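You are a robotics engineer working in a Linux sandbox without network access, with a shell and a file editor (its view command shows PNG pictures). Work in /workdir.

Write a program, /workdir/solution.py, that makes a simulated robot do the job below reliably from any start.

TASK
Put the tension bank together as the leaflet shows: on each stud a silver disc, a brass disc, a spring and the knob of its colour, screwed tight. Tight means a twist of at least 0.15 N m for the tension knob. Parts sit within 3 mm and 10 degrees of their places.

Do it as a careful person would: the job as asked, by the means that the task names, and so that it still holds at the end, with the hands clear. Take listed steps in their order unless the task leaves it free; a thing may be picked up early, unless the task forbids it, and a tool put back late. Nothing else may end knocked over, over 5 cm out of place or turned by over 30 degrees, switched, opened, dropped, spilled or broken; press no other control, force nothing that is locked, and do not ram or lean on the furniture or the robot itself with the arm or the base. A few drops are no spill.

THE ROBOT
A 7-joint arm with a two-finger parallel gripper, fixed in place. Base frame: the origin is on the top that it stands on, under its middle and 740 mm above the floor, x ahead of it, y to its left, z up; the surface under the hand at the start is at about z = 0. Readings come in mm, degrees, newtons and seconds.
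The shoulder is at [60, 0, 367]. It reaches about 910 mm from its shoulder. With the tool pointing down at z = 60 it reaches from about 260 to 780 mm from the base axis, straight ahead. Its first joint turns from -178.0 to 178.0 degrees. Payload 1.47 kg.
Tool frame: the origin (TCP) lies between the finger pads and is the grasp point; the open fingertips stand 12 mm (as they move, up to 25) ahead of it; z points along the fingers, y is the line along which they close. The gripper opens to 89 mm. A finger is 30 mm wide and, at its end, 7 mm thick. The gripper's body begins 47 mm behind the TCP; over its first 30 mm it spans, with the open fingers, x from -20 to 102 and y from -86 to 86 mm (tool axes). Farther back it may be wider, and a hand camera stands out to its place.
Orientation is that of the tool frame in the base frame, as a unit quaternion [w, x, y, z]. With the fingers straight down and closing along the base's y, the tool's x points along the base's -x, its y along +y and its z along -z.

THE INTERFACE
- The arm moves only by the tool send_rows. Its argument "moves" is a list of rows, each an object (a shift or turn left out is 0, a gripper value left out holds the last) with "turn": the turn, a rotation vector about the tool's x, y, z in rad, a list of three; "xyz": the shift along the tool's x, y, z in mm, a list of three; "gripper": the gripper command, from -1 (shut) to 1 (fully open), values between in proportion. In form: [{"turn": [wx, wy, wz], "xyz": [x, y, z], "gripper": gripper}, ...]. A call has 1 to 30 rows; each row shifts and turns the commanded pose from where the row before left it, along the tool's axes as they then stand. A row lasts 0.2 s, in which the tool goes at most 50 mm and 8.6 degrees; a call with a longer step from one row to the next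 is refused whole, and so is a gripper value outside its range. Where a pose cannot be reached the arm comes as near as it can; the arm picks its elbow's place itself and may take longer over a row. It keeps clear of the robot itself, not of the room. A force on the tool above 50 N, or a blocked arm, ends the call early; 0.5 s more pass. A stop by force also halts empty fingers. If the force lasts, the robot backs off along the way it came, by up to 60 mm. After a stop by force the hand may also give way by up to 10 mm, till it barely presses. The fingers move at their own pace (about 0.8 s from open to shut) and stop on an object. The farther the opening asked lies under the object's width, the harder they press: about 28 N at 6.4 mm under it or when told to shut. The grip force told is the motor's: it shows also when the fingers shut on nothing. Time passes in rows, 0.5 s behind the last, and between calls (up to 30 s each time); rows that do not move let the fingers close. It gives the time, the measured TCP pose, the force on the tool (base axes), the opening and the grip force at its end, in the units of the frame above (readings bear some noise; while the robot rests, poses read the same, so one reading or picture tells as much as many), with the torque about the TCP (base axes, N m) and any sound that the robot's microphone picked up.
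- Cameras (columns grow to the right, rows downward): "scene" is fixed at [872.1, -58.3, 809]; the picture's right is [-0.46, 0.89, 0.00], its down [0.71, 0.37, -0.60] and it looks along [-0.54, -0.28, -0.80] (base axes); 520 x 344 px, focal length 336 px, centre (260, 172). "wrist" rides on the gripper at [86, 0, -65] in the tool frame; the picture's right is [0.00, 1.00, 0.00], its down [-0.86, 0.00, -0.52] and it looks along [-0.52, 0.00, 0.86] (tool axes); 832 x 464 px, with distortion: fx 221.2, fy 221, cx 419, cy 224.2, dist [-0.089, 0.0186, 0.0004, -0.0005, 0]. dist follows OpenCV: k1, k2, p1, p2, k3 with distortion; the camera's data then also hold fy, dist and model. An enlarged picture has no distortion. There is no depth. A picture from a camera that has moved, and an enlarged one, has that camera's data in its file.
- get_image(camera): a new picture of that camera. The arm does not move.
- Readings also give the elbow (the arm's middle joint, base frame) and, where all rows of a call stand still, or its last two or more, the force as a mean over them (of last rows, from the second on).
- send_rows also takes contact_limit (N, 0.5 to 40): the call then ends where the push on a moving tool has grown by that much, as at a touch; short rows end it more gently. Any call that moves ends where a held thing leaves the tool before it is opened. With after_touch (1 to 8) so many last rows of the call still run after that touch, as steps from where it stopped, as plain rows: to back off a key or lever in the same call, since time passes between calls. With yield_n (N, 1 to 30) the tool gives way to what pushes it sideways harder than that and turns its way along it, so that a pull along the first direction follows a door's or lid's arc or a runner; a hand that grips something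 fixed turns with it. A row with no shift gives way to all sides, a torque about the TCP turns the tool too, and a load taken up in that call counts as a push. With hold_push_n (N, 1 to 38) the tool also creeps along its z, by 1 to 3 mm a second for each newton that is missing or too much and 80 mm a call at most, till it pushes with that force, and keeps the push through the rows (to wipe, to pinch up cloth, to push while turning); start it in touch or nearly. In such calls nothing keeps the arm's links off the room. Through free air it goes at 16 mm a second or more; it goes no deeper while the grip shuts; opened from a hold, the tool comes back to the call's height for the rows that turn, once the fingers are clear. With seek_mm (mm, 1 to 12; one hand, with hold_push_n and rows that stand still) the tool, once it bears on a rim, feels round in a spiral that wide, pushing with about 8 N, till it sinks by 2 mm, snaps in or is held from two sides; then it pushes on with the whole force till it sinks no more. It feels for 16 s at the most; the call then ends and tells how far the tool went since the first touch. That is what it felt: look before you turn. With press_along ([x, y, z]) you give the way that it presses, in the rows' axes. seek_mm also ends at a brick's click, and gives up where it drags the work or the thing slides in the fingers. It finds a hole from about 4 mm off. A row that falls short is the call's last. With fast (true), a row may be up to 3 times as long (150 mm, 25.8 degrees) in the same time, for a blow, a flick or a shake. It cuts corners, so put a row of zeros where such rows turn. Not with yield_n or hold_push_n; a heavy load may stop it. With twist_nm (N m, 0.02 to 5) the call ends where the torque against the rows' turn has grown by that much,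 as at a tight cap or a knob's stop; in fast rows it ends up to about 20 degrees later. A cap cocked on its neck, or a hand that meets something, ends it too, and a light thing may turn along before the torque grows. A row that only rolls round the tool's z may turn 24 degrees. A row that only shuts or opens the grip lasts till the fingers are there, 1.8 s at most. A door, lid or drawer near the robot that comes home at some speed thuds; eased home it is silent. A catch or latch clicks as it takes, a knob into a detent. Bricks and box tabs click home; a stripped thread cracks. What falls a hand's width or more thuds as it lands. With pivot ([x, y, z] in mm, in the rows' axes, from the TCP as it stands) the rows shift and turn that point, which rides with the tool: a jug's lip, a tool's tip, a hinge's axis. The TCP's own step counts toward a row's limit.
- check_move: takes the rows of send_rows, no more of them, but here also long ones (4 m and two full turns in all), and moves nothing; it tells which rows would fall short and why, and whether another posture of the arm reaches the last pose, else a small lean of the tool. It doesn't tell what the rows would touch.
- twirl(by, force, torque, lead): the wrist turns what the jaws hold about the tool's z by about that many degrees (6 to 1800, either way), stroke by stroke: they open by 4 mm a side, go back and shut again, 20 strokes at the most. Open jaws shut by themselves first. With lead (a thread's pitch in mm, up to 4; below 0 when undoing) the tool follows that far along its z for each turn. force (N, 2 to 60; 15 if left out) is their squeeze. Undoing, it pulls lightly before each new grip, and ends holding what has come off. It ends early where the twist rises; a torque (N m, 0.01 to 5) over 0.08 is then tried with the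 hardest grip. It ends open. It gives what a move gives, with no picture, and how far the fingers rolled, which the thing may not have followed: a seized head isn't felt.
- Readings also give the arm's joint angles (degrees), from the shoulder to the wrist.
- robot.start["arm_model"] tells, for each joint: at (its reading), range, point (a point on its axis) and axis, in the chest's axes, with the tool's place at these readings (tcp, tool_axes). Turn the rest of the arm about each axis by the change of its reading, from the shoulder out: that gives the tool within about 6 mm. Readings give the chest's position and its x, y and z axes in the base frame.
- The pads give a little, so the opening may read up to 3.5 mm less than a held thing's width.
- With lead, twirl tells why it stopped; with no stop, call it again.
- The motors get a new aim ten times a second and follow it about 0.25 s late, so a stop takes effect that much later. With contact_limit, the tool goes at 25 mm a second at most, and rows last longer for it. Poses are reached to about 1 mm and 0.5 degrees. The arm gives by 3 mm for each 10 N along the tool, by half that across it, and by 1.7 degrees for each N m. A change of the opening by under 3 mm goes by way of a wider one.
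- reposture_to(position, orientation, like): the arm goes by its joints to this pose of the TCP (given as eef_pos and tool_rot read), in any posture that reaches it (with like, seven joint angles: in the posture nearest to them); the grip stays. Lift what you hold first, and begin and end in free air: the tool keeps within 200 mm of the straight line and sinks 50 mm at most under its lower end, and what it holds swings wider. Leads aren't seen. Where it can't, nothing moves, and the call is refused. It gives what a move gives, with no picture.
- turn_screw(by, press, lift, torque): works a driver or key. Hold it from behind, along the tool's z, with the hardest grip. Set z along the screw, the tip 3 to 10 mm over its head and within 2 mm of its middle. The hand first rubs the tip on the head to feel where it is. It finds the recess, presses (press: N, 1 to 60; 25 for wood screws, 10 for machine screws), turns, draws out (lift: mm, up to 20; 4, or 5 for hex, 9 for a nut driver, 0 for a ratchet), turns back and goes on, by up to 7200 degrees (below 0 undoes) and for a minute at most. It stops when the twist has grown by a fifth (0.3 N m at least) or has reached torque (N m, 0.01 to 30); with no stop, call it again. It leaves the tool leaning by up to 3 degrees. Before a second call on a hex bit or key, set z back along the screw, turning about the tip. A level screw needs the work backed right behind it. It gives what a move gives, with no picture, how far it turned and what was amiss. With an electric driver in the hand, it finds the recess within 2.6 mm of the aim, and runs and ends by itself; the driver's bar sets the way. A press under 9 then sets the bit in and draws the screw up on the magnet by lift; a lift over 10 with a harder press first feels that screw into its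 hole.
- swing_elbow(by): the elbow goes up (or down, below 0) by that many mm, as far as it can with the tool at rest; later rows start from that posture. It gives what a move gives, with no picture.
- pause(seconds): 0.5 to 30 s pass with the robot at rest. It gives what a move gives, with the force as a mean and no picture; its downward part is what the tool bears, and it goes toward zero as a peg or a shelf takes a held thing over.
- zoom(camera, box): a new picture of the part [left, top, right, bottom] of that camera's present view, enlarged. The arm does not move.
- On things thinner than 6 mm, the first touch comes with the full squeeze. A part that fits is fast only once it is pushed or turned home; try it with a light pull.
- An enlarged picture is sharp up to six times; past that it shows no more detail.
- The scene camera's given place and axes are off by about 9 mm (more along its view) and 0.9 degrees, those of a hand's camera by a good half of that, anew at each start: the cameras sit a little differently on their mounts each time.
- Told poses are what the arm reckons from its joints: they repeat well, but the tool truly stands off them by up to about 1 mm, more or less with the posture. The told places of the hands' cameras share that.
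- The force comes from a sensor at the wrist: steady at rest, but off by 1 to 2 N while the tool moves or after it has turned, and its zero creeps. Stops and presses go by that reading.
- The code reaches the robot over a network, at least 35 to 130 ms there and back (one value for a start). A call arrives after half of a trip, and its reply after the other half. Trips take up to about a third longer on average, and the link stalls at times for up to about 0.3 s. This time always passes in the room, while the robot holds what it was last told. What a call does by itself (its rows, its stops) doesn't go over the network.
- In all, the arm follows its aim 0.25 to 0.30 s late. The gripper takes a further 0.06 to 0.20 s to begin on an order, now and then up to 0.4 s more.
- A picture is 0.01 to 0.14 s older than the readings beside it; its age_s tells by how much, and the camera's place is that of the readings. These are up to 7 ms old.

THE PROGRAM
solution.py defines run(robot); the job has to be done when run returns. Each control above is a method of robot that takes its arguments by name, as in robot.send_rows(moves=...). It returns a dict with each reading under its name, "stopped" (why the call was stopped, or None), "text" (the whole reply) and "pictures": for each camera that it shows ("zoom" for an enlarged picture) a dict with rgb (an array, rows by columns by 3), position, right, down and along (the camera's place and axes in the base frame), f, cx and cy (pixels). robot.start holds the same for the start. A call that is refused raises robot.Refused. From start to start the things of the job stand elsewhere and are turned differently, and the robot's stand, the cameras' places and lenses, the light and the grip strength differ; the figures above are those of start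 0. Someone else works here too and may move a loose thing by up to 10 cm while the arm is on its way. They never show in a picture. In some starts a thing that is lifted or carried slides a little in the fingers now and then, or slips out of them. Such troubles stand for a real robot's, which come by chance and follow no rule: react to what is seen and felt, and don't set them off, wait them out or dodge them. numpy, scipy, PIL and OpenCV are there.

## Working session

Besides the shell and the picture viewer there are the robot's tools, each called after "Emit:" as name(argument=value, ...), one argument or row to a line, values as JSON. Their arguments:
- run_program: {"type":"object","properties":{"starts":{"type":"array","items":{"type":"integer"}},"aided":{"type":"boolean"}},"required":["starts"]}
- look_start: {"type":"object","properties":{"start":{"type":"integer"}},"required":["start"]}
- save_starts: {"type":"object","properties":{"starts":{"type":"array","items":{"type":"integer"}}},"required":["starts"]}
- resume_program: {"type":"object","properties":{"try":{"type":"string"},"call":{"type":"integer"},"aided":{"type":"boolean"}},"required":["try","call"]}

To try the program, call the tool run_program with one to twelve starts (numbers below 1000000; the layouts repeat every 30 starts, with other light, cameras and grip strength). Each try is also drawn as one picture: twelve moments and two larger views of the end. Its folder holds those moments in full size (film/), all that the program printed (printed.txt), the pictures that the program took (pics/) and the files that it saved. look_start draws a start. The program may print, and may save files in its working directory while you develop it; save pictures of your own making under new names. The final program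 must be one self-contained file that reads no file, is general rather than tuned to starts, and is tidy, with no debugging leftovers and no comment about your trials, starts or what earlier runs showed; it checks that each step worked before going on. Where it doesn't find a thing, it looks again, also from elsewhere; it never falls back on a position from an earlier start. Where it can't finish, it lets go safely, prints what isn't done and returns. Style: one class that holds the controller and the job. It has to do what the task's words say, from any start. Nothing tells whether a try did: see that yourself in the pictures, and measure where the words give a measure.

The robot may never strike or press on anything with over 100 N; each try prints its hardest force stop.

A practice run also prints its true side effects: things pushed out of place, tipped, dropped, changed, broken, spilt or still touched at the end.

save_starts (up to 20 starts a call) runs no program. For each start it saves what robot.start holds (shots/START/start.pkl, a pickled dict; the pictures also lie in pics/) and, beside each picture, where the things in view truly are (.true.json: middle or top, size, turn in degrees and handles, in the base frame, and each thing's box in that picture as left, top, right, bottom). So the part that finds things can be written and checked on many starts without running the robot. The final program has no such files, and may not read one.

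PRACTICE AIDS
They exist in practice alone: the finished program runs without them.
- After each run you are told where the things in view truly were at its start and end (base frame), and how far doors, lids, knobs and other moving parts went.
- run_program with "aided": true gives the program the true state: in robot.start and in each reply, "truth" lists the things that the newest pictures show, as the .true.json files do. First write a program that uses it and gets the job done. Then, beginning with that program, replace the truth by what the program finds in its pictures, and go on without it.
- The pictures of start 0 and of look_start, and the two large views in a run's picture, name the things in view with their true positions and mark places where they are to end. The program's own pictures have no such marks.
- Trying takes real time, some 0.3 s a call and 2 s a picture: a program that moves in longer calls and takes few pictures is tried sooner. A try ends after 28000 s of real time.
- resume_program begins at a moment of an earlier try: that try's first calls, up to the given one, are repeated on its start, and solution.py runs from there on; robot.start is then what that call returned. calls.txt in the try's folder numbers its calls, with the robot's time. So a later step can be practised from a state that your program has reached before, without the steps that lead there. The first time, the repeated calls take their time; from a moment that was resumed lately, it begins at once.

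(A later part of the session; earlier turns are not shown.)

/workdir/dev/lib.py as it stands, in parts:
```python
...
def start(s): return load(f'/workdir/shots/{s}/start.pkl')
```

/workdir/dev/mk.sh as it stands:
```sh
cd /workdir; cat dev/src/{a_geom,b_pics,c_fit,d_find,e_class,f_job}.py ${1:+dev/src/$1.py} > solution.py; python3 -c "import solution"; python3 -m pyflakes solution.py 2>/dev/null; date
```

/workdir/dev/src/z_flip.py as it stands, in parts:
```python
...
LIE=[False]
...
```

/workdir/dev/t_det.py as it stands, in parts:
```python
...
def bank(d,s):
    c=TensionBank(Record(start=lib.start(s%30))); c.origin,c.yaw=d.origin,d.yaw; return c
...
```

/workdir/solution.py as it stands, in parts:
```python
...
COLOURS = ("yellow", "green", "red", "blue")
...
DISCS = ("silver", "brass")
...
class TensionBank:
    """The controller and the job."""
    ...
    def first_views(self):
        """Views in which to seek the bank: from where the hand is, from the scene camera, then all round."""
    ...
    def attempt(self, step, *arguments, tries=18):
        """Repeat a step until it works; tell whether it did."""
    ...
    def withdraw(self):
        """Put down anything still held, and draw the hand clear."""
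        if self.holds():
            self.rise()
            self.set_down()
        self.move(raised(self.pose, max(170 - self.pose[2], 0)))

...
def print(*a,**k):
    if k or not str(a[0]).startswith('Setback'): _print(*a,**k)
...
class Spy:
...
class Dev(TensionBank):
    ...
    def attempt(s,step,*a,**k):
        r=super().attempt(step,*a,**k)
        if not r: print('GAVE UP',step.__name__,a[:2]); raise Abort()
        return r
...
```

```bash
cd /workdir; cat > dev/src/z_flip2.py <<'E'
SKIP=False
class Flip2(Flip):
    lying=False
    def wanted(s,k): return 0 if k=='brass' and any('brass' in t for t in s.stacks) else super().wanted(k)
    def study_hold(s,v):
        try: super().study_hold(v)
        except Setback:
            if not s.lying: raise
        s.lying=False
    def work(s):
        s.attempt(s.prepare,s.first_views(),tries=5)
        i=0 if s.robot.start['eef_pos'][1]>0 else 1
        i=FIRST(s)
        for k in DISCS+('spring',): s.attempt(s.mount,k,i)
        k=COLOURS[i]
        TensionBank.attempt(s,s.invert,k,tries=5); LIE[0]=s.lying=True
        s.attempt(s.mount,k,i)
        s.attempt(s.tighten,i)
        s.withdraw()
def FIRST(s): return 0 if abs(s.bank.yaw)<10 else 1
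def run(robot):
    try: Flip2(Spy(robot)).work()
    except Abort: print('ABORTED')
E
bash dev/mk.sh z_dev; cat dev/src/z_flip.py dev/src/z_flip2.py >> solution.py; python3 -c "import solution"
```

```text
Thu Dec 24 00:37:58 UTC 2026
```

Emit:
run_program(
  starts=[2031,2032],
  aided=true,
)

```text
start 2031: the program ran to its end; ended at 597 s after 288 calls; force stops 0; side effects: none; picture: runs/040_start2031/film.png
truly, at the start (base frame, mm): lower tension disc middle [250.0, 420.0, 19.0], turned 0.0 degrees; upper tension disc middle [640.0, 420.0, 19.0], turned 0.0 degrees; cone spring middle [484.0, 448.0, 16.0], turned -90.0 degrees; lower tension disc middle [185.0, 420.0, 19.0], turned 0.0 degrees; upper tension disc middle [705.0, 420.0, 19.0], turned 0.0 degrees; lower tension disc middle [250.0, 355.0, 19.0], turned 0.0 degrees; upper tension disc middle [640.0, 355.0, 19.0], turned 0.0 degrees; cone spring middle [513.0, 132.0, 8.0], turned -45.0 degrees; lower tension disc middle [185.0, 355.0, 19.0], turned 0.0 degrees; upper tension disc middle [705.0, 355.0, 19.0], turned 0.0 degrees; cone spring middle [469.0, 146.0, 16.0], turned -94.0 degrees; tension knob middle [678.0, 292.0, 16.0], turned -19.0 degrees; tension knob middle [654.0, 188.0, 16.0], turned -22.0 degrees; tension knob middle [753.0, 397.0, 16.0], turned 165.0 degrees; tension knob middle [390.0, 421.0, 16.0], turned -98.0 degrees; tension bank middle [445.0, 335.0, 38.0], turned 0.0 degrees
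truly, at the end (base frame, mm): lower tension disc middle [250.0, 420.0, 19.0], turned 0.0 degrees; upper tension disc middle [348.0, 335.0, 35.0], turned 9.0 degrees; cone spring middle [349.0, 336.0, 46.0], turned -89.0 degrees; lower tension disc middle [347.0, 334.0, 30.0], turned -28.0 degrees; upper tension disc middle [705.0, 420.0, 19.0], turned 0.0 degrees; cone spring middle [113.0, 404.0, 16.0], turned 38.0 degrees; lower tension disc middle [250.0, 355.0, 19.0], turned 0.0 degrees; upper tension disc middle [640.0, 355.0, 19.0], turned 0.0 degrees; cone spring middle [513.0, 132.0, 8.0], turned -45.0 degrees; lower tension disc middle [185.0, 355.0, 19.0], turned 0.0 degrees; upper tension disc middle [705.0, 355.0, 19.0], turned 0.0 degrees; cone spring middle [469.0, 146.0, 16.0], turned -94.0 degrees; tension knob middle [348.0, 335.0, 62.0], turned -70.0 degrees; tension knob middle [654.0, 188.0, 16.0], turned -22.0 degrees; tension knob middle [753.0, 397.0, 16.0], turned 165.0 degrees; tension knob middle [390.0, 421.0, 16.0], turned -98.0 degrees
The yellow knob holds 0.37 N m.

start 2032: the program ran to its end; ended at 678 s after 336 calls; force stops 0; side effects: none; picture: runs/040_start2032/film.png
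truly, at the start (base frame, mm): lower tension disc middle [403.0, 191.0, 19.0], turned -45.0 degrees; upper tension disc middle [679.0, -85.0, 19.0], turned -45.0 degrees; cone spring middle [591.0, 49.0, 16.0], turned 158.0 degrees; lower tension disc middle [357.0, 237.0, 19.0], turned -45.0 degrees; upper tension disc middle [725.0, -131.0, 19.0], turned -45.0 degrees; cone spring middle [359.0, -92.0, 16.0], turned -96.0 degrees; lower tension disc middle [357.0, 145.0, 19.0], turned -45.0 degrees; upper tension disc middle [633.0, -131.0, 19.0], turned -45.0 degrees; cone spring middle [261.0, 233.0, 16.0], turned -43.0 degrees; lower tension disc middle [311.0, 191.0, 19.0], turned -45.0 degrees; upper tension disc middle [679.0, -177.0, 19.0], turned -45.0 degrees; cone spring middle [190.0, -10.0, 8.0], turned 44.0 degrees; tension knob middle [791.0, -178.0, 16.0], turned 134.0 degrees; tension knob middle [617.0, -176.0, 16.0], turned 137.0 degrees; tension knob middle [629.0, -318.0, 16.0], turned 78.0 degrees; tension knob middle [482.0, -301.0, 8.0], turned -14.0 degrees
truly, at the end (base frame, mm): upper tension disc middle [457.0, 16.0, 35.0], turned -44.0 degrees; cone spring middle [458.0, 16.0, 46.0], turned 178.0 degrees; lower tension disc middle [457.0, 15.0, 30.0], turned -78.0 degrees; upper tension disc middle [725.0, -131.0, 19.0], turned -45.0 degrees; cone spring middle [359.0, -92.0, 16.0], turned -96.0 degrees; lower tension disc middle [357.0, 145.0, 19.0], turned -45.0 degrees; upper tension disc middle [633.0, -131.0, 19.0], turned -45.0 degrees; cone spring middle [261.0, 233.0, 16.0], turned -43.0 degrees; lower tension disc middle [311.0, 191.0, 19.0], turned -45.0 degrees; upper tension disc middle [679.0, -177.0, 19.0], turned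 -45.0 degrees; cone spring middle [190.0, -10.0, 8.0], turned 44.0 degrees; tension knob middle [791.0, -178.0, 16.0], turned 133.0 degrees; tension knob middle [458.0, 16.0, 62.0], turned -164.0 degrees; tension knob middle [629.0, -318.0, 16.0], turned 78.0 degrees; tension knob middle [482.0, -301.0, 8.0], turned -14.0 degrees; tension bank middle [481.0, -7.0, 38.0], turned -45.0 degrees
The green knob holds 0.29 N m.
```

```bash
cd /workdir; for s in 2031 2032; do echo "=== $s"; grep -A400 "^LIED" runs/040_start$s/log.txt | grep "^INVERT\|^SIDE\|^LIED\|^MOUNT\|^SETBACK\|^A \|^SITS\|^HOLE\|^DRAG\|^GRASP\|^SETD\|^FOUND\|^TWIST" | cut -c1-190; done
```

```text
=== 2031
LIED
GRASP yellow [561.8 212.4 16.0] ax[0.00 0.00 1.00] s5.00 [560.3 211.7 35.7 23.0 5.3] 46 True TRUE tension knob d[0.2 0.6 0.0] tilt 180
GRASP yellow [561.6 212.0 11.0] ax[0.00 0.00 1.00] s5.00 [567.1 214.3 35.4 23.0 5.3] 46 False TRUE tension knob d[0.4 1.0 5.0] tilt 180
HOLE yellow 1 [0.00 0.00]
SITS yellow -3.9 views 1 [0.40 0.40]
SETBACK <run_path>.Setback: the yellow knob slid past its thread, so it is upside down
MOUNT yellow 0
A yellow [349.3 336.4 68.0] ax[0.00 0.00 1.00] s1.00 TRUE tension knob d[-1.3 -1.4 -6.0] tilt 180
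SIDE yellow 117 [-0.00 -0.00 -1.00]
GRASP yellow [349.3 336.4 62.0] ax[-0.00 -0.00 -1.00] s1.00 [355.9 344.1 74.6 49.3 -35.0] 46 True TRUE tension knob d[-1.3 -1.4 0.0] tilt 180
GRASP yellow [348.4 335.3 62.0] ax[-0.00 -0.00 -1.00] s1.00 [355.1 343.1 74.6 49.3 -35.0] 46 False TRUE tension knob d[-0.4 -0.3 0.0] tilt 180
SETDOWN yellow [-0.4 -0.0 16.7] ax[0.57 0.00 0.82] s0.00
FOUND 1 yellow [641.5 353.9 18.8] ax[0.08 0.37 0.92] s0.54 ; yellow [704.2 352.7 18.8] ax[-0.10 -0.05 0.99] s0.45 ; yellow [535.7 215.8 22.0] ax[0.91 0.42 -0.07] s0.68
MOUNT yellow 0
A yellow [536.1 215.5 22.0] ax[0.90 0.43 -0.06] s0.68 TRUE tension knob d[0.9 0.5 0.0] tilt 90
GRASP yellow [536.1 215.5 22.0] ax[0.90 0.43 -0.06] s0.68 [543.4 218.9 39.3 24.4 -35.0] 46 True TRUE tension knob d[0.9 0.5 0.0] tilt 90
GRASP yellow [536.6 215.3 21.9] ax[0.90 0.43 -0.02] s0.68 [543.9 218.7 39.3 24.4 -35.0] 46 False TRUE tension knob d[0.4 0.7 0.1] tilt 90
SETDOWN yellow [3.7 0.0 19.3] ax[0.83 -0.00 -0.56] s0.00
FOUND 1 yellow [641.5 353.9 18.8] ax[0.08 0.37 0.92] s0.54 ; yellow [704.2 352.7 18.8] ax[-0.10 -0.05 0.99] s0.45 ; yellow [565.3 215.7 16.0] ax[-0.00 -0.00 1.00] s0.71
MOUNT yellow 0
A yellow [565.4 215.1 16.0] ax[0.00 0.00 1.00] s0.71 TRUE tension knob d[0.6 0.9 0.0] tilt 0
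SIDE yellow 3 [0.00 0.00 1.00]
GRASP yellow [565.4 215.1 16.0] ax[0.00 0.00 1.00] s0.71 [564.0 214.5 35.7 23.3 5.1] 46 True TRUE tension knob d[0.6 0.9 0.0] tilt 0
GRASP yellow [566.2 215.3 16.0] ax[0.00 0.00 1.00] s0.71 [564.7 214.6 35.7 23.3 5.1] 46 False TRUE tension knob d[-0.2 0.7 0.0] tilt 0
HOLE yellow 2 [-0.75 -1.00]
SITS yellow 5.1 views 1 [0.65 0.68]
SITS yellow 5.8 views 1 [0.65 0.69]
TWIST 0.37 [-0.02 -0.05 0.40 0.31 0.34 -0.01] grip 0
SITS yellow -0.2 views 1 [0.70 0.70]
=== 2032
```

```bash
cd /workdir; bash dev/mk.sh; cp solution.py dev/final_041.py; diff dev/final_038.py solution.py | grep '^>' ; awk 'length>120' solution.py | wc -l; grep -n "truth\|open(\|pickle\|log(" solution.py | grep -v "np.log"
```

```text
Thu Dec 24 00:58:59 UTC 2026
> # at a lean of up to "steady", it settles upright. Its flat face is on the side "flat"; the
> # shading of its other face is more uneven than "uneven" (a percentile and a limit).
>                 radius=16, half=2.5, grip=-1.0, seat=28.0, steady=55, least_score=0.4, flat=-1, uneven=(50, 0.018))
>                radius=16, half=2.5, grip=1.0, seat=33.0, steady=55, least_score=0.5, flat=1, uneven=(50, 0.029))
>               radius=14, half=8, grip=2.0, seat=54.0, steady=25, least_score=0.45, flat=1, uneven=(80, 0.055))
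>     """A part's axis, pointed by the face that a view shows; None where its outline has to tell.
>     A flat face is shaded evenly, a disc's dome and the boss under a knob are not."""
>     shape, sight = SHAPES[part.kind], part.axis @ unit(view.origin - part.centre)
>     if part.kind == "spring" or (part.kind in COLOURS and abs(sight) < 0.6):
>         return None
>     facing = part.axis * np.sign(sight)
>     grid = level_grid(steps, steps, shape.half - 0.5)
>     radii = np.linalg.norm(grid[..., :2], axis=-1)
>     face = (radii > 6.5) & (radii < shape.radius - 3) & clear
>     if face.sum() < 100:
>     slopes = np.stack(np.gradient(blur(brightness(rgb), 1), 0.5), -1)[face]
>     percentile, limit = shape.uneven
>     even = np.percentile(np.linalg.norm(slopes - np.median(slopes, 0), axis=1), percentile) < limit
>     return facing * (shape.flat if even else -shape.flat)
>     def support(self, kind, point, axis=UP):
>         """Height of what a part at this point would rest on. Only an upright knob rests on its thread."""
>                 return max(self.stack_top(index), THREAD_START if kind == COLOURS[index] and axis[2] > 0 else 0)
>         share = colour_share(view, part) if part.kind in COLOURS else 1.0
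>         if kind == "green" and share > 0.9:
>             least -= 0.09  # its outline stands out little from the green mat
>         return part if part.score > least and share > 0.5 and self.wanted(part.kind) else None
>             height = self.support(part.kind, part.centre, part.axis) + SHAPES[part.kind].half
>         toward = side_up(from_above, part)
>         if toward is not None:
>             part.axis = toward
>             self.settle(part, 12.0)
>             floor = self.support(kind, part.centre, part.axis)
>             seen = locate([view, from_above], kind, part.centre, floor, slack=6, toward=toward)
>         foot = self.foot_on_stud(kind, index)
>         if foot is None:
>         if kind in COLOURS and foot < KNOB.seat:
>             self.parts.append(new_part(kind, self.stud(index, KNOB.seat + KNOB.half), -UP, 1.0))
>             raise Setback(f"the {NAMES[kind]} slid past its thread, so it is upside down")
0
```

Emit:
run_program(
  starts=[2024,2025],
)

```text
start 2024: the program ran to its end; ended at 1383 s after 581 calls; force stops 0; side effects: none; picture: runs/041_start2024/film.png
truly, at the start (base frame, mm): lower tension disc middle [474.0, 120.0, 19.0], turned -45.0 degrees; upper tension disc middle [750.0, -156.0, 19.0], turned -45.0 degrees; cone spring middle [622.0, -43.0, 16.0], turned -102.0 degrees; lower tension disc middle [428.0, 166.0, 19.0], turned -45.0 degrees; upper tension disc middle [795.0, -202.0, 19.0], turned -45.0 degrees; cone spring middle [263.0, -48.0, 16.0], turned 44.0 degrees; lower tension disc middle [428.0, 74.0, 19.0], turned -45.0 degrees; upper tension disc middle [704.0, -202.0, 19.0], turned -45.0 degrees; cone spring middle [435.0, -255.0, 8.0], turned -80.0 degrees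; lower tension disc middle [382.0, 120.0, 19.0], turned -45.0 degrees; upper tension disc middle [750.0, -247.0, 19.0], turned -45.0 degrees; cone spring middle [358.0, 48.0, 16.0], turned -43.0 degrees; tension knob middle [850.0, -171.0, 8.0], turned 137.0 degrees; tension knob middle [613.0, -435.0, 8.0], turned 175.0 degrees; tension knob middle [585.0, -240.0, 16.0], turned -88.0 degrees; tension knob middle [341.0, -103.0, 16.0], turned 91.0 degrees
truly, at the end (base frame, mm): lower tension disc middle [482.0, -9.0, 30.0], turned -63.0 degrees; upper tension disc middle [483.0, -9.0, 35.0], turned -44.0 degrees; cone spring middle [621.0, -146.0, 46.0], turned -146.0 degrees; lower tension disc middle [574.0, -101.0, 30.0], turned -85.0 degrees; upper tension disc middle [528.0, -55.0, 35.0], turned -53.0 degrees; cone spring middle [484.0, -9.0, 46.0], turned 66.0 degrees; lower tension disc middle [620.0, -147.0, 30.0], turned -68.0 degrees; upper tension disc middle [574.0, -101.0, 35.0], turned -39.0 degrees; cone spring middle [576.0, -101.0, 46.0], turned -33.0 degrees; lower tension disc middle [528.0, -55.0, 30.0], turned -74.0 degrees; upper tension disc middle [621.0, -147.0, 35.0], turned -30.0 degrees; cone spring middle [529.0, -54.0, 46.0], turned -87.0 degrees; tension knob middle [482.0, -9.0, 62.0], turned 72.0 degrees; tension knob middle [528.0, -55.0, 62.0], turned 71.0 degrees; tension knob middle [574.0, -101.0, 62.0], turned -113.0 degrees; tension knob middle [620.0, -147.0, 62.0], turned 33.0 degrees
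The yellow knob holds 0.29 N m.
The green knob holds 0.29 N m.
The red knob holds 0.31 N m.
The blue knob holds 0.29 N m.
The tension bank is assembled and tight.

start 2025: the program ran to its end; ended at 1357 s after 536 calls; force stops 0; side effects: none; picture: runs/041_start2025/film.png
truly, at the start (base frame, mm): lower tension disc middle [250.0, 420.0, 19.0], turned 0.0 degrees; upper tension disc middle [640.0, 420.0, 19.0], turned 0.0 degrees; cone spring middle [134.0, 444.0, 16.0], turned 179.0 degrees; lower tension disc middle [185.0, 420.0, 19.0], turned 0.0 degrees; upper tension disc middle [705.0, 420.0, 19.0], turned 0.0 degrees; cone spring middle [326.0, 452.0, 16.0], turned -87.0 degrees; lower tension disc middle [250.0, 355.0, 19.0], turned 0.0 degrees; upper tension disc middle [640.0, 355.0, 19.0], turned 0.0 degrees; cone spring middle [362.0, 133.0, 8.0], turned -140.0 degrees; lower tension disc middle [185.0, 355.0, 19.0], turned 0.0 degrees; upper tension disc middle [705.0, 355.0, 19.0], turned 0.0 degrees; cone spring middle [135.0, 480.0, 8.0], turned 104.0 degrees; tension knob middle [660.0, 106.0, 8.0], turned 63.0 degrees; tension knob middle [568.0, 151.0, 16.0], turned -167.0 degrees; tension knob middle [524.0, 213.0, 16.0], turned 110.0 degrees; tension knob middle [689.0, 272.0, 16.0], turned -68.0 degrees
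truly, at the end (base frame, mm): lower tension disc middle [413.0, 334.0, 30.0], turned -25.0 degrees; upper tension disc middle [413.0, 334.0, 35.0], turned 5.0 degrees; cone spring middle [348.0, 336.0, 46.0], turned 148.0 degrees; lower tension disc middle [347.0, 334.0, 30.0], turned -27.0 degrees; upper tension disc middle [348.0, 335.0, 35.0], turned 5.0 degrees; cone spring middle [413.0, 335.0, 46.0], turned -36.0 degrees; lower tension disc middle [543.0, 335.0, 30.0], turned -34.0 degrees; upper tension disc middle [478.0, 334.0, 35.0], turned 6.0 degrees; cone spring middle [479.0, 335.0, 46.0], turned 167.0 degrees; lower tension disc middle [478.0, 334.0, 30.0], turned -38.0 degrees; upper tension disc middle [543.0, 335.0, 35.0], turned 20.0 degrees; cone spring middle [542.0, 334.0, 46.0], turned 58.0 degrees; tension knob middle [348.0, 335.0, 62.0], turned 71.0 degrees; tension knob middle [413.0, 335.0, 62.0], turned -169.0 degrees; tension knob middle [478.0, 335.0, 62.0], turned 93.0 degrees; tension knob middle [543.0, 335.0, 62.0], turned -92.0 degrees
Setback: the fingers did not close across a yellow knob
Setback: a yellow knob is not where it was
The yellow knob holds 0.28 N m.
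The green knob holds 0.27 N m.
The red knob holds 0.30 N m.
The blue knob holds 0.33 N m.
The tension bank is assembled and tight.
```

```bash
cd /workdir; cmp solution.py dev/final_041.py && echo same; ls -la --time-style=full-iso runs/041_*/printed.txt; ps aux --sort=-%cpu | head -5
```

```text
same
-rw-r--r-- 1 agent agent 163 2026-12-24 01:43:36.348247963 +0000 runs/041_start2024/printed.txt
-rw-r--r-- 1 agent agent 262 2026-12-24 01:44:22.336874651 +0000 runs/041_start2025/printed.txt
USER       PID %CPU %MEM    VSZ   RSS TTY      STAT START   TIME COMMAND
root         1  0.4  0.3  66596 14212 ?        S<Ll Dec23   6:01 /process_api --firecracker-init --addr 0.0.0.0:2024 --max-ws-buffer-size 32768 --block-local-connections --log-vsock-port 5002 --control-vsock-port 5001 --listen-vsock-port 2024 --tcp-readiness-only --auth-required
root     11643  0.3  0.0      0     0 ?        I    Dec23   0:26 [kdamond.0]
root     12299  0.0  0.0      0     0 ?        I    Dec23   0:02 [kworker/1:2-events]
```

Emit:
run_program(
  starts=[2026,2027,2028,2029,2033,2034,2035,2036],
)

```text
start 2026: the program ran to its end; ended at 1312 s after 568 calls; force stops 0; side effects: none; picture: runs/042_start2026/film.png
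truly, at the start (base frame, mm): lower tension disc middle [350.0, 320.0, 19.0], turned 0.0 degrees; upper tension disc middle [740.0, 320.0, 19.0], turned 0.0 degrees; cone spring middle [217.0, 281.0, 16.0], turned 165.0 degrees; lower tension disc middle [285.0, 320.0, 19.0], turned 0.0 degrees; upper tension disc middle [805.0, 320.0, 19.0], turned 0.0 degrees; cone spring middle [440.0, 97.0, 16.0], turned 32.0 degrees; lower tension disc middle [350.0, 255.0, 19.0], turned 0.0 degrees; upper tension disc middle [740.0, 255.0, 19.0], turned 0.0 degrees; cone spring middle [506.0, 11.0, 8.0], turned 73.0 degrees; lower tension disc middle [285.0, 255.0, 19.0], turned 0.0 degrees; upper tension disc middle [805.0, 255.0, 19.0], turned 0.0 degrees; cone spring middle [489.0, 140.0, 16.0], turned -88.0 degrees; tension knob middle [531.0, 97.0, 16.0], turned 154.0 degrees; tension knob middle [540.0, 321.0, 16.0], turned -118.0 degrees; tension knob middle [621.0, 357.0, 16.0], turned 54.0 degrees; tension knob middle [670.0, -91.0, 8.0], turned 121.0 degrees
truly, at the end (base frame, mm): lower tension disc middle [448.0, 234.0, 30.0], turned -16.0 degrees; upper tension disc middle [512.0, 234.0, 35.0], turned -18.0 degrees; cone spring middle [643.0, 235.0, 46.0], turned 134.0 degrees; lower tension disc middle [512.0, 234.0, 30.0], turned -24.0 degrees; upper tension disc middle [447.0, 234.0, 35.0], turned 4.0 degrees; cone spring middle [578.0, 235.0, 46.0], turned 47.0 degrees; lower tension disc middle [578.0, 235.0, 30.0], turned -23.0 degrees; upper tension disc middle [642.0, 234.0, 35.0], turned 5.0 degrees; cone spring middle [513.0, 235.0, 46.0], turned 93.0 degrees; lower tension disc middle [643.0, 235.0, 30.0], turned -21.0 degrees; upper tension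 disc middle [577.0, 235.0, 35.0], turned 12.0 degrees; cone spring middle [447.0, 236.0, 46.0], turned -81.0 degrees; tension knob middle [447.0, 234.0, 62.0], turned 140.0 degrees; tension knob middle [512.0, 234.0, 62.0], turned -159.0 degrees; tension knob middle [577.0, 234.0, 62.0], turned 14.0 degrees; tension knob middle [642.0, 234.0, 62.0], turned 119.0 degrees
Setback: what looked like a brass disc is a yellow knob
The yellow knob holds 0.23 N m.
The green knob holds 0.21 N m.
The red knob holds 0.21 N m.
The blue knob holds 0.29 N m.
The tension bank is assembled and tight.

start 2027: the program ran to its end; ended at 1279 s after 514 calls; force stops 0; side effects: none; picture: runs/042_start2027/film.png
truly, at the start (base frame, mm): lower tension disc middle [200.0, 420.0, 19.0], turned 0.0 degrees; upper tension disc middle [590.0, 420.0, 19.0], turned 0.0 degrees; cone spring middle [56.0, 363.0, 16.0], turned 163.0 degrees; lower tension disc middle [135.0, 420.0, 19.0], turned 0.0 degrees; upper tension disc middle [655.0, 420.0, 19.0], turned 0.0 degrees; cone spring middle [408.0, 207.0, 16.0], turned -167.0 degrees; lower tension disc middle [200.0, 355.0, 19.0], turned 0.0 degrees; upper tension disc middle [590.0, 355.0, 19.0], turned 0.0 degrees; cone spring middle [230.0, 246.0, 16.0], turned -143.0 degrees; lower tension disc middle [135.0, 355.0, 19.0], turned 0.0 degrees; upper tension disc middle [655.0, 355.0, 19.0], turned 0.0 degrees; cone spring middle [319.0, 407.0, 16.0], turned 89.0 degrees; tension knob middle [711.0, 281.0, 16.0], turned -173.0 degrees; tension knob middle [707.0, 442.0, 16.0], turned -75.0 degrees; tension knob middle [434.0, 256.0, 16.0], turned 49.0 degrees; tension knob middle [632.0, 190.0, 16.0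], turned -12.0 degrees
truly, at the end (base frame, mm): lower tension disc middle [427.0, 334.0, 30.0], turned -35.0 degrees; upper tension disc middle [298.0, 335.0, 35.0], turned 13.0 degrees; cone spring middle [492.0, 334.0, 46.0], turned 109.0 degrees; lower tension disc middle [298.0, 335.0, 30.0], turned -20.0 degrees; upper tension disc middle [362.0, 335.0, 35.0], turned 10.0 degrees; cone spring middle [297.0, 336.0, 46.0], turned -147.0 degrees; lower tension disc middle [492.0, 335.0, 30.0], turned -33.0 degrees; upper tension disc middle [428.0, 334.0, 35.0], turned 7.0 degrees; cone spring middle [428.0, 336.0, 46.0], turned 173.0 degrees; lower tension disc middle [362.0, 335.0, 30.0], turned -25.0 degrees; upper tension disc middle [493.0, 334.0, 35.0], turned 6.0 degrees; cone spring middle [364.0, 336.0, 46.0], turned 50.0 degrees; tension knob middle [298.0, 335.0, 62.0], turned -173.0 degrees; tension knob middle [363.0, 335.0, 62.0], turned -96.0 degrees; tension knob middle [428.0, 335.0, 62.0], turned -6.0 degrees; tension knob middle [493.0, 334.0, 62.0], turned -25.0 degrees
The yellow knob holds 0.27 N m.
The green knob holds 0.30 N m.
The red knob holds 0.29 N m.
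The blue knob holds 0.30 N m.
The tension bank is assembled and tight.

start 2028: the program ran to its end; ended at 1369 s after 606 calls; force stops 0; side effects: none; picture: runs/042_start2028/film.png
truly, at the start (base frame, mm): lower tension disc middle [686.0, 92.0, 19.0], turned -135.0 degrees; upper tension disc middle [410.0, -184.0, 19.0], turned -135.0 degrees; cone spring middle [660.0, 36.0, 16.0], turned -45.0 degrees; lower tension disc middle [732.0, 138.0, 19.0], turned -135.0 degrees; upper tension disc middle [364.0, -230.0, 19.0], turned -135.0 degrees; cone spring middle [850.0, 79.0, 8.0], turned -109.0 degrees; lower tension disc middle [640.0, 138.0, 19.0], turned -135.0 degrees; upper tension disc middle [364.0, -138.0, 19.0], turned -135.0 degrees; cone spring middle [365.0, 98.0, 16.0], turned 90.0 degrees; lower tension disc middle [686.0, 184.0, 19.0], turned -135.0 degrees; upper tension disc middle [318.0, -184.0, 19.0], turned -135.0 degrees; cone spring middle [418.0, 227.0, 12.0], turned -37.0 degrees; tension knob middle [413.0, 69.0, 16.0], turned -51.0 degrees; tension knob middle [433.0, 177.0, 16.0], turned 111.0 degrees; tension knob middle [329.0, -313.0, 16.0], turned 23.0 degrees; tension knob middle [532.0, -89.0, 16.0], turned 95.0 degrees
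truly, at the end (base frame, mm): lower tension disc middle [465.0, -9.0, 30.0], turned 175.0 degrees; upper tension disc middle [419.0, -55.0, 35.0], turned -157.0 degrees; cone spring middle [512.0, 36.0, 46.0], turned -62.0 degrees; lower tension disc middle [511.0, 36.0, 30.0], turned 171.0 degrees; upper tension disc middle [510.0, 37.0, 35.0], turned -147.0 degrees; cone spring middle [556.0, 82.0, 46.0], turned -61.0 degrees; lower tension disc middle [419.0, -55.0, 30.0], turned 158.0 degrees; upper tension disc middle [465.0, -10.0, 35.0], turned -150.0 degrees; cone spring middle [466.0, -9.0, 46.0], turned 65.0 degrees; lower tension disc middle [557.0, 83.0, 30.0], turned -112.0 degrees; upper tension disc middle [557.0, 83.0, 35.0], turned -49.0 degrees; cone spring middle [420.0, -55.0, 46.0], turned -5.0 degrees; tension knob middle [557.0, 83.0, 62.0], turned -88.0 degrees; tension knob middle [511.0, 37.0, 62.0], turned 54.0 degrees; tension knob middle [465.0, -9.0, 62.0], turned 40.0 degrees; tension knob middle [419.0, -55.0, 62.0], turned 64.0 degrees
Setback: what looked like a brass disc is a yellow knob
Setback: a spring has moved, or is hidden from over it
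Setback: a spring is not where it was
The yellow knob holds 0.24 N m.
The green knob holds 0.26 N m.
The red knob holds 0.31 N m.
The blue knob holds 0.24 N m.
The tension bank is assembled and tight.

start 2029: the program ran to its end; ended at 1426 s after 617 calls; force stops 0; side effects: none; picture: runs/042_start2029/film.png
truly, at the start (base frame, mm): lower tension disc middle [200.0, 420.0, 19.0], turned 0.0 degrees; upper tension disc middle [590.0, 420.0, 19.0], turned 0.0 degrees; cone spring middle [510.0, 225.0, 16.0], turned -43.0 degrees; lower tension disc middle [135.0, 420.0, 19.0], turned 0.0 degrees; upper tension disc middle [655.0, 420.0, 19.0], turned 0.0 degrees; cone spring middle [290.0, 156.0, 16.0], turned -124.0 degrees; lower tension disc middle [200.0, 355.0, 19.0], turned 0.0 degrees; upper tension disc middle [590.0, 355.0, 19.0], turned 0.0 degrees; cone spring middle [84.0, 454.0, 16.0], turned -105.0 degrees; lower tension disc middle [135.0, 355.0, 19.0], turned 0.0 degrees; upper tension disc middle [655.0, 355.0, 19.0], turned 0.0 degrees; cone spring middle [260.0, 233.0, 16.0], turned -81.0 degrees; tension knob middle [369.0, 258.0, 16.0], turned -19.0 degrees; tension knob middle [355.0, 180.0, 16.0], turned -137.0 degrees; tension knob middle [692.0, 127.0, 8.0], turned 2.0 degrees; tension knob middle [689.0, 536.0, 8.0], turned 0.0 degrees
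truly, at the end (base frame, mm): lower tension disc middle [428.0, 334.0, 30.0], turned -33.0 degrees; upper tension disc middle [298.0, 335.0, 35.0], turned 16.0 degrees; cone spring middle [427.0, 335.0, 46.0], turned -25.0 degrees; lower tension disc middle [297.0, 334.0, 30.0], turned -16.0 degrees; upper tension disc middle [428.0, 334.0, 35.0], turned 4.0 degrees; cone spring middle [363.0, 336.0, 46.0], turned -110.0 degrees; lower tension disc middle [492.0, 335.0, 30.0], turned -31.0 degrees; upper tension disc middle [363.0, 335.0, 35.0], turned 6.0 degrees; cone spring middle [298.0, 335.0, 46.0], turned 121.0 degrees; lower tension disc middle [363.0, 335.0, 30.0], turned -24.0 degrees; upper tension disc middle [493.0, 334.0, 35.0], turned 6.0 degrees; cone spring middle [494.0, 335.0, 46.0], turned -53.0 degrees; tension knob middle [298.0, 335.0, 62.0], turned -56.0 degrees; tension knob middle [363.0, 335.0, 62.0], turned 178.0 degrees; tension knob middle [428.0, 335.0, 62.0], turned -80.0 degrees; tension knob middle [493.0, 334.0, 62.0], turned -73.0 degrees
Setback: a move ended early (the held thing left the tool; the commanded pose is now the measured one)
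Setback: a move ended early (the held thing left the tool; the commanded pose is now the measured one)
The yellow knob holds 0.24 N m.
The green knob holds 0.28 N m.
The red knob holds 0.28 N m.
The blue knob holds 0.30 N m.
The tension bank is assembled and tight.

start 2033: the program ran to its end; ended at 1450 s after 639 calls; force stops 0; side effects: none; picture: runs/042_start2033/film.png
truly, at the start (base frame, mm): lower tension disc middle [438.0, 156.0, 19.0], turned -45.0 degrees; upper tension disc middle [714.0, -120.0, 19.0], turned -45.0 degrees; cone spring middle [191.0, -8.0, 8.0], turned 133.0 degrees; lower tension disc middle [392.0, 202.0, 19.0], turned -45.0 degrees; upper tension disc middle [760.0, -166.0, 19.0], turned -45.0 degrees; cone spring middle [249.0, -59.0, 12.0], turned -158.0 degrees; lower tension disc middle [392.0, 110.0, 19.0], turned -45.0 degrees; upper tension disc middle [668.0, -166.0, 19.0], turned -45.0 degrees; cone spring middle [513.0, 105.0, 16.0], turned 64.0 degrees; lower tension disc middle [346.0, 156.0, 19.0], turned -45.0 degrees; upper tension disc middle [714.0, -212.0, 19.0], turned -45.0 degrees; cone spring middle [433.0, 250.0, 8.0], turned 154.0 degrees; tension knob middle [564.0, 40.0, 16.0], turned -55.0 degrees; tension knob middle [319.0, -88.0, 16.0], turned -98.0 degrees; tension knob middle [631.0, -44.0, 16.0], turned 83.0 degrees; tension knob middle [730.0, -337.0, 16.0], turned -69.0 degrees
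truly, at the end (base frame, mm): lower tension disc middle [539.0, -65.0, 30.0], turned -83.0 degrees; upper tension disc middle [447.0, 26.0, 35.0], turned -33.0 degrees; cone spring middle [540.0, -65.0, 46.0], turned 105.0 degrees; lower tension disc middle [447.0, 27.0, 30.0], turned -71.0 degrees; upper tension disc middle [493.0, -20.0, 35.0], turned -39.0 degrees; cone spring middle [585.0, -111.0, 46.0], turned -35.0 degrees; lower tension disc middle [585.0, -112.0, 30.0], turned -79.0 degrees; upper tension disc middle [539.0, -65.0, 35.0], turned -38.0 degrees; cone spring middle [448.0, 27.0, 46.0], turned 56.0 degrees; lower tension disc middle [493.0, -20.0, 30.0], turned -79.0 degrees; upper tension disc middle [585.0, -111.0, 35.0], turned -39.0 degrees; cone spring middle [494.0, -19.0, 46.0], turned 112.0 degrees; tension knob middle [447.0, 26.0, 62.0], turned -88.0 degrees; tension knob middle [493.0, -20.0, 62.0], turned -130.0 degrees; tension knob middle [539.0, -66.0, 62.0], turned 31.0 degrees; tension knob middle [585.0, -112.0, 62.0], turned -87.0 degrees
The yellow knob holds 0.28 N m.
The green knob holds 0.27 N m.
Setback: the fingers did not close across a red knob
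Setback: a red knob is not where it was
The red knob holds 0.31 N m.
The blue knob holds 0.30 N m.
The tension bank is assembled and tight.

start 2034: the program ran to its end; ended at 1293 s after 519 calls; force stops 0; side effects: none; picture: runs/042_start2034/film.png
truly, at the start (base frame, mm): lower tension disc middle [300.0, 420.0, 19.0], turned 0.0 degrees; upper tension disc middle [690.0, 420.0, 19.0], turned 0.0 degrees; cone spring middle [391.0, 444.0, 16.0], turned 28.0 degrees; lower tension disc middle [235.0, 420.0, 19.0], turned 0.0 degrees; upper tension disc middle [755.0, 420.0, 19.0], turned 0.0 degrees; cone spring middle [229.0, 463.0, 16.0], turned -60.0 degrees; lower tension disc middle [300.0, 355.0, 19.0], turned 0.0 degrees; upper tension disc middle [690.0, 355.0, 19.0], turned 0.0 degrees; cone spring middle [524.0, 70.0, 8.0], turned 121.0 degrees; lower tension disc middle [235.0, 355.0, 19.0], turned 0.0 degrees; upper tension disc middle [755.0, 355.0, 19.0], turned 0.0 degrees; cone spring middle [444.0, 450.0, 16.0], turned 160.0 degrees; tension knob middle [739.0, 130.0, 8.0], turned 96.0 degrees; tension knob middle [708.0, 177.0, 16.0], turned -92.0 degrees; tension knob middle [527.0, 219.0, 16.0], turned -127.0 degrees; tension knob middle [466.0, 185.0, 16.0], turned -82.0 degrees
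truly, at the end (base frame, mm): lower tension disc middle [463.0, 335.0, 30.0], turned -30.0 degrees; upper tension disc middle [397.0, 335.0, 35.0], turned 9.0 degrees; cone spring middle [463.0, 335.0, 46.0], turned 18.0 degrees; lower tension disc middle [397.0, 335.0, 30.0], turned -27.0 degrees; upper tension disc middle [463.0, 334.0, 35.0], turned 8.0 degrees; cone spring middle [594.0, 335.0, 46.0], turned -107.0 degrees; lower tension disc middle [593.0, 334.0, 30.0], turned -23.0 degrees; upper tension disc middle [528.0, 335.0, 35.0], turned 6.0 degrees; cone spring middle [528.0, 336.0, 46.0], turned 147.0 degrees; lower tension disc middle [528.0, 334.0, 30.0], turned -30.0 degrees; upper tension disc middle [593.0, 334.0, 35.0], turned 6.0 degrees; cone spring middle [398.0, 335.0, 46.0], turned 157.0 degrees; tension knob middle [398.0, 335.0, 62.0], turned 26.0 degrees; tension knob middle [463.0, 335.0, 62.0], turned -99.0 degrees; tension knob middle [528.0, 335.0, 62.0], turned -152.0 degrees; tension knob middle [593.0, 334.0, 62.0], turned -105.0 degrees
The yellow knob holds 0.28 N m.
The green knob holds 0.30 N m.
The red knob holds 0.28 N m.
The blue knob holds 0.27 N m.
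The tension bank is assembled and tight.

start 2035: the program ran to its end; ended at 1505 s after 664 calls; force stops 0; side effects: none; picture: runs/042_start2035/film.png
truly, at the start (base frame, mm): lower tension disc middle [200.0, 420.0, 19.0], turned 0.0 degrees; upper tension disc middle [590.0, 420.0, 19.0], turned 0.0 degrees; cone spring middle [265.0, 193.0, 16.0], turned 100.0 degrees; lower tension disc middle [135.0, 420.0, 19.0], turned 0.0 degrees; upper tension disc middle [655.0, 420.0, 19.0], turned 0.0 degrees; cone spring middle [36.0, 357.0, 16.0], turned -88.0 degrees; lower tension disc middle [200.0, 355.0, 19.0], turned 0.0 degrees; upper tension disc middle [590.0, 355.0, 19.0], turned 0.0 degrees; cone spring middle [392.0, 148.0, 16.0], turned -136.0 degrees; lower tension disc middle [135.0, 355.0, 19.0], turned 0.0 degrees; upper tension disc middle [655.0, 355.0, 19.0], turned 0.0 degrees; cone spring middle [77.0, 268.0, 16.0], turned -7.0 degrees; tension knob middle [718.0, 304.0, 16.0], turned 122.0 degrees; tension knob middle [321.0, 230.0, 16.0], turned 8.0 degrees; tension knob middle [593.0, 135.0, 11.0], turned 111.0 degrees; tension knob middle [490.0, 208.0, 16.0], turned 81.0 degrees
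truly, at the end (base frame, mm): lower tension disc middle [298.0, 335.0, 30.0], turned -20.0 degrees; upper tension disc middle [298.0, 334.0, 35.0], turned 13.0 degrees; cone spring middle [493.0, 335.0, 46.0], turned 15.0 degrees; lower tension disc middle [363.0, 335.0, 30.0], turned -28.0 degrees; upper tension disc middle [363.0, 334.0, 35.0], turned 10.0 degrees; cone spring middle [364.0, 335.0, 46.0], turned -135.0 degrees; lower tension disc middle [492.0, 335.0, 30.0], turned -31.0 degrees; upper tension disc middle [428.0, 335.0, 35.0], turned 7.0 degrees; cone spring middle [298.0, 336.0, 46.0], turned -104.0 degrees; lower tension disc middle [428.0, 335.0, 30.0], turned -31.0 degrees; upper tension disc middle [493.0, 334.0, 35.0], turned 5.0 degrees; cone spring middle [429.0, 335.0, 46.0], turned -52.0 degrees; tension knob middle [298.0, 335.0, 62.0], turned 114.0 degrees; tension knob middle [363.0, 335.0, 62.0], turned -20.0 degrees; tension knob middle [428.0, 334.0, 62.0], turned 19.0 degrees; tension knob middle [493.0, 334.0, 62.0], turned 57.0 degrees
Setback: what looked like a brass disc is a yellow knob
Setback: a move ended early (stopped in row 7: the held thing left the tool; the commanded pose is now the measured one)
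The yellow knob holds 0.27 N m.
The green knob holds 0.29 N m.
The red knob holds 0.27 N m.
The blue knob holds 0.28 N m.
The tension bank is assembled and tight.

start 2036: the program ran to its end; ended at 1478 s after 693 calls; force stops 0; side effects: none; picture: runs/042_start2036/film.png
truly, at the start (base frame, mm): lower tension disc middle [420.0, 550.0, 19.0], turned -90.0 degrees; upper tension disc middle [420.0, 160.0, 19.0], turned -90.0 degrees; cone spring middle [146.0, 250.0, 16.0], turned 38.0 degrees; lower tension disc middle [420.0, 615.0, 19.0], turned -90.0 degrees; upper tension disc middle [420.0, 95.0, 19.0], turned -90.0 degrees; cone spring middle [256.0, 292.0, 16.0], turned 134.0 degrees; lower tension disc middle [355.0, 550.0, 19.0], turned -90.0 degrees; upper tension disc middle [355.0, 160.0, 19.0], turned -90.0 degrees; cone spring middle [154.0, 393.0, 16.0], turned 29.0 degrees; lower tension disc middle [355.0, 615.0, 19.0], turned -90.0 degrees; upper tension disc middle [355.0, 95.0, 19.0], turned -90.0 degrees; cone spring middle [207.0, 337.0, 16.0], turned 151.0 degrees; tension knob middle [577.0, 109.0, 8.0], turned 72.0 degrees; tension knob middle [261.0, 445.0, 16.0], turned -72.0 degrees; tension knob middle [351.0, 18.0, 16.0], turned -102.0 degrees; tension knob middle [445.0, 218.0, 16.0], turned 164.0 degrees
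truly, at the end (base frame, mm): lower tension disc middle [335.0, 322.0, 30.0], turned -52.0 degrees; upper tension disc middle [335.0, 452.0, 35.0], turned -23.0 degrees; cone spring middle [336.0, 323.0, 46.0], turned 27.0 degrees; lower tension disc middle [335.0, 387.0, 30.0], turned -39.0 degrees; upper tension disc middle [335.0, 322.0, 35.0], turned -101.0 degrees; cone spring middle [335.0, 388.0, 46.0], turned -176.0 degrees; lower tension disc middle [335.0, 257.0, 30.0], turned -154.0 degrees; upper tension disc middle [335.0, 257.0, 35.0], turned -123.0 degrees; cone spring middle [335.0, 453.0, 46.0], turned 10.0 degrees; lower tension disc middle [335.0, 452.0, 30.0], turned -68.0 degrees; upper tension disc middle [335.0, 387.0, 35.0], turned -22.0 degrees; cone spring middle [336.0, 258.0, 46.0], turned 139.0 degrees; tension knob middle [335.0, 452.0, 62.0], turned 166.0 degrees; tension knob middle [335.0, 387.0, 62.0], turned -74.0 degrees; tension knob middle [335.0, 322.0, 62.0], turned -87.0 degrees; tension knob middle [335.0, 257.0, 62.0], turned 146.0 degrees
Setback: a move ended early (the held thing left the tool; the commanded pose is now the measured one)
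Setback: a move ended early (the held thing left the tool; the commanded pose is now the measured one)
The yellow knob holds 0.27 N m.
The green knob holds 0.28 N m.
The red knob holds 0.23 N m.
The blue knob holds 0.24 N m.
The tension bank is assembled and tight.
```

```bash
cd /workdir; cat dev/t_end.py; ls runs/042_start2029/film; python3 - <<'E'
from PIL import Image, ImageDraw
import glob
R=sorted(glob.glob('runs/04[12]_start*'))
W,H=500,279
m=Image.new('RGB',(W*4,H*5))
for k,r in enumerate(R):
    z=sorted(glob.glob(r+'/pics/*_zoom.png'),key=lambda f:int(f.split('/')[-1].split('_')[0]))
    for j,f in enumerate((z[-3],z[-1])):
        im=Image.open(f).convert('RGB').resize((W,H)); ImageDraw.Draw(im).text((4,4),r[-4:],fill=(255,0,255))
        m.paste(im,((k%2*2+j)*W,k//2*H))
m.save('dev/m0.png')
E
python3 dev/t_end.py '04[12]'
```

```text
import sys,glob,json,numpy as np
from PIL import Image,ImageDraw
rows=[]
for d in sorted(glob.glob('runs/%s_*'%sys.argv[1])):
    z=sorted(glob.glob(d+'/pics/*_zoom.png'),key=lambda f:int(f.split('/')[-1].split('_')[0]))
    im=Image.open(z[-1]).convert('RGB'); w,h=im.size
    a=im.crop((w//2-h//2,0,w//2+h//2,h)).resize((200,200))
    f=Image.open(sorted(glob.glob(d+'/film/*.png'))[-1]).convert('RGB')
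    f=f.resize((302,200)); t=Image.new('RGB',(502,200)); t.paste(f,(0,0)); t.paste(a,(302,0)); ImageDraw.Draw(t).text((3,3),d[-4:],fill=(255,255,0)); rows.append(np.array(t))
while len(rows)%3: rows.append(0*rows[0])
Image.fromarray(np.vstack([np.hstack(rows[i:i+3]) for i in range(0,len(rows),3)])).save('dev/m.png')
00_0s.png
01_38s.png
02_87s.png
03_126s.png
04_177s.png
05_254s.png
06_394s.png
07_542s.png
08_751s.png
09_929s.png
10_1197s.png
11_1426s.png
```

View /workdir/dev/m.png

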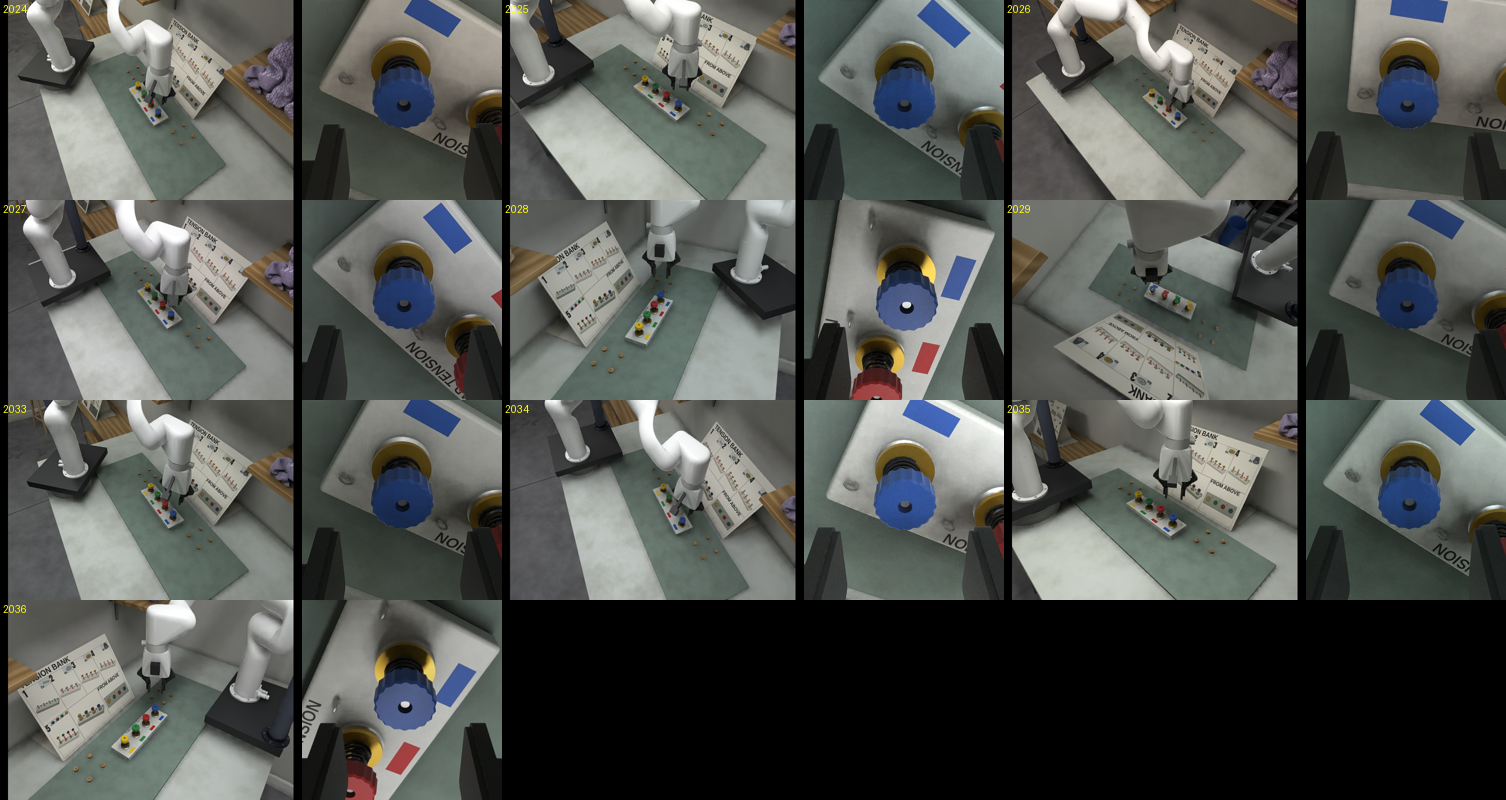

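```bash
cd /workdir; python3 - <<'E'
from PIL import Image, ImageDraw
import glob
rows=[]
for s in (2029,2035,2036):
    d='runs/042_start%d'%s
    calls=[l.split()[-1] for l in open(d+'/calls.txt') if l[0].isdigit()]
    idx=[i for i,c in enumerate(calls) if c=='zoom']
    z=sorted(glob.glob(d+'/pics/*_zoom.png'),key=lambda f:int(f.split('/')[-1].split('_')[0]))
    assert len(z)==len(idx),(len(z),len(idx))
    rows.append([f for f,i in zip(z,idx) if calls[i-4:i]==['send_rows']*4])
    print(s,len(rows[-1]))
S=200;N=10
m=Image.new('RGB',(S*N,S*sum((len(r)+N-1)//N for r in rows))); y=0
for r in rows:
    for k,f in enumerate(r):
        im=Image.open(f).convert('RGB'); w,h=im.size; q=140
        im=im.crop((w//2-q,h//2-q,w//2+q,h//2+q)).resize((S,S)).point(lambda v:int(255*(v/255)**.65))
        ImageDraw.Draw(im).text((3,3),f[14:18]+' '+f.split('/')[-1][:3],fill=(255,0,255)); m.paste(im,(k%N*S,y+k//N*S))
    y+=(len(r)+N-1)//N*S
m.save('dev/m.png')
E
cmp solution.py dev/final_041.py && cmp solution.py runs/042_start2036/solution.py && echo "final = tested"
```

```text
2029 20
2035 20
2036 20
final = tested
```

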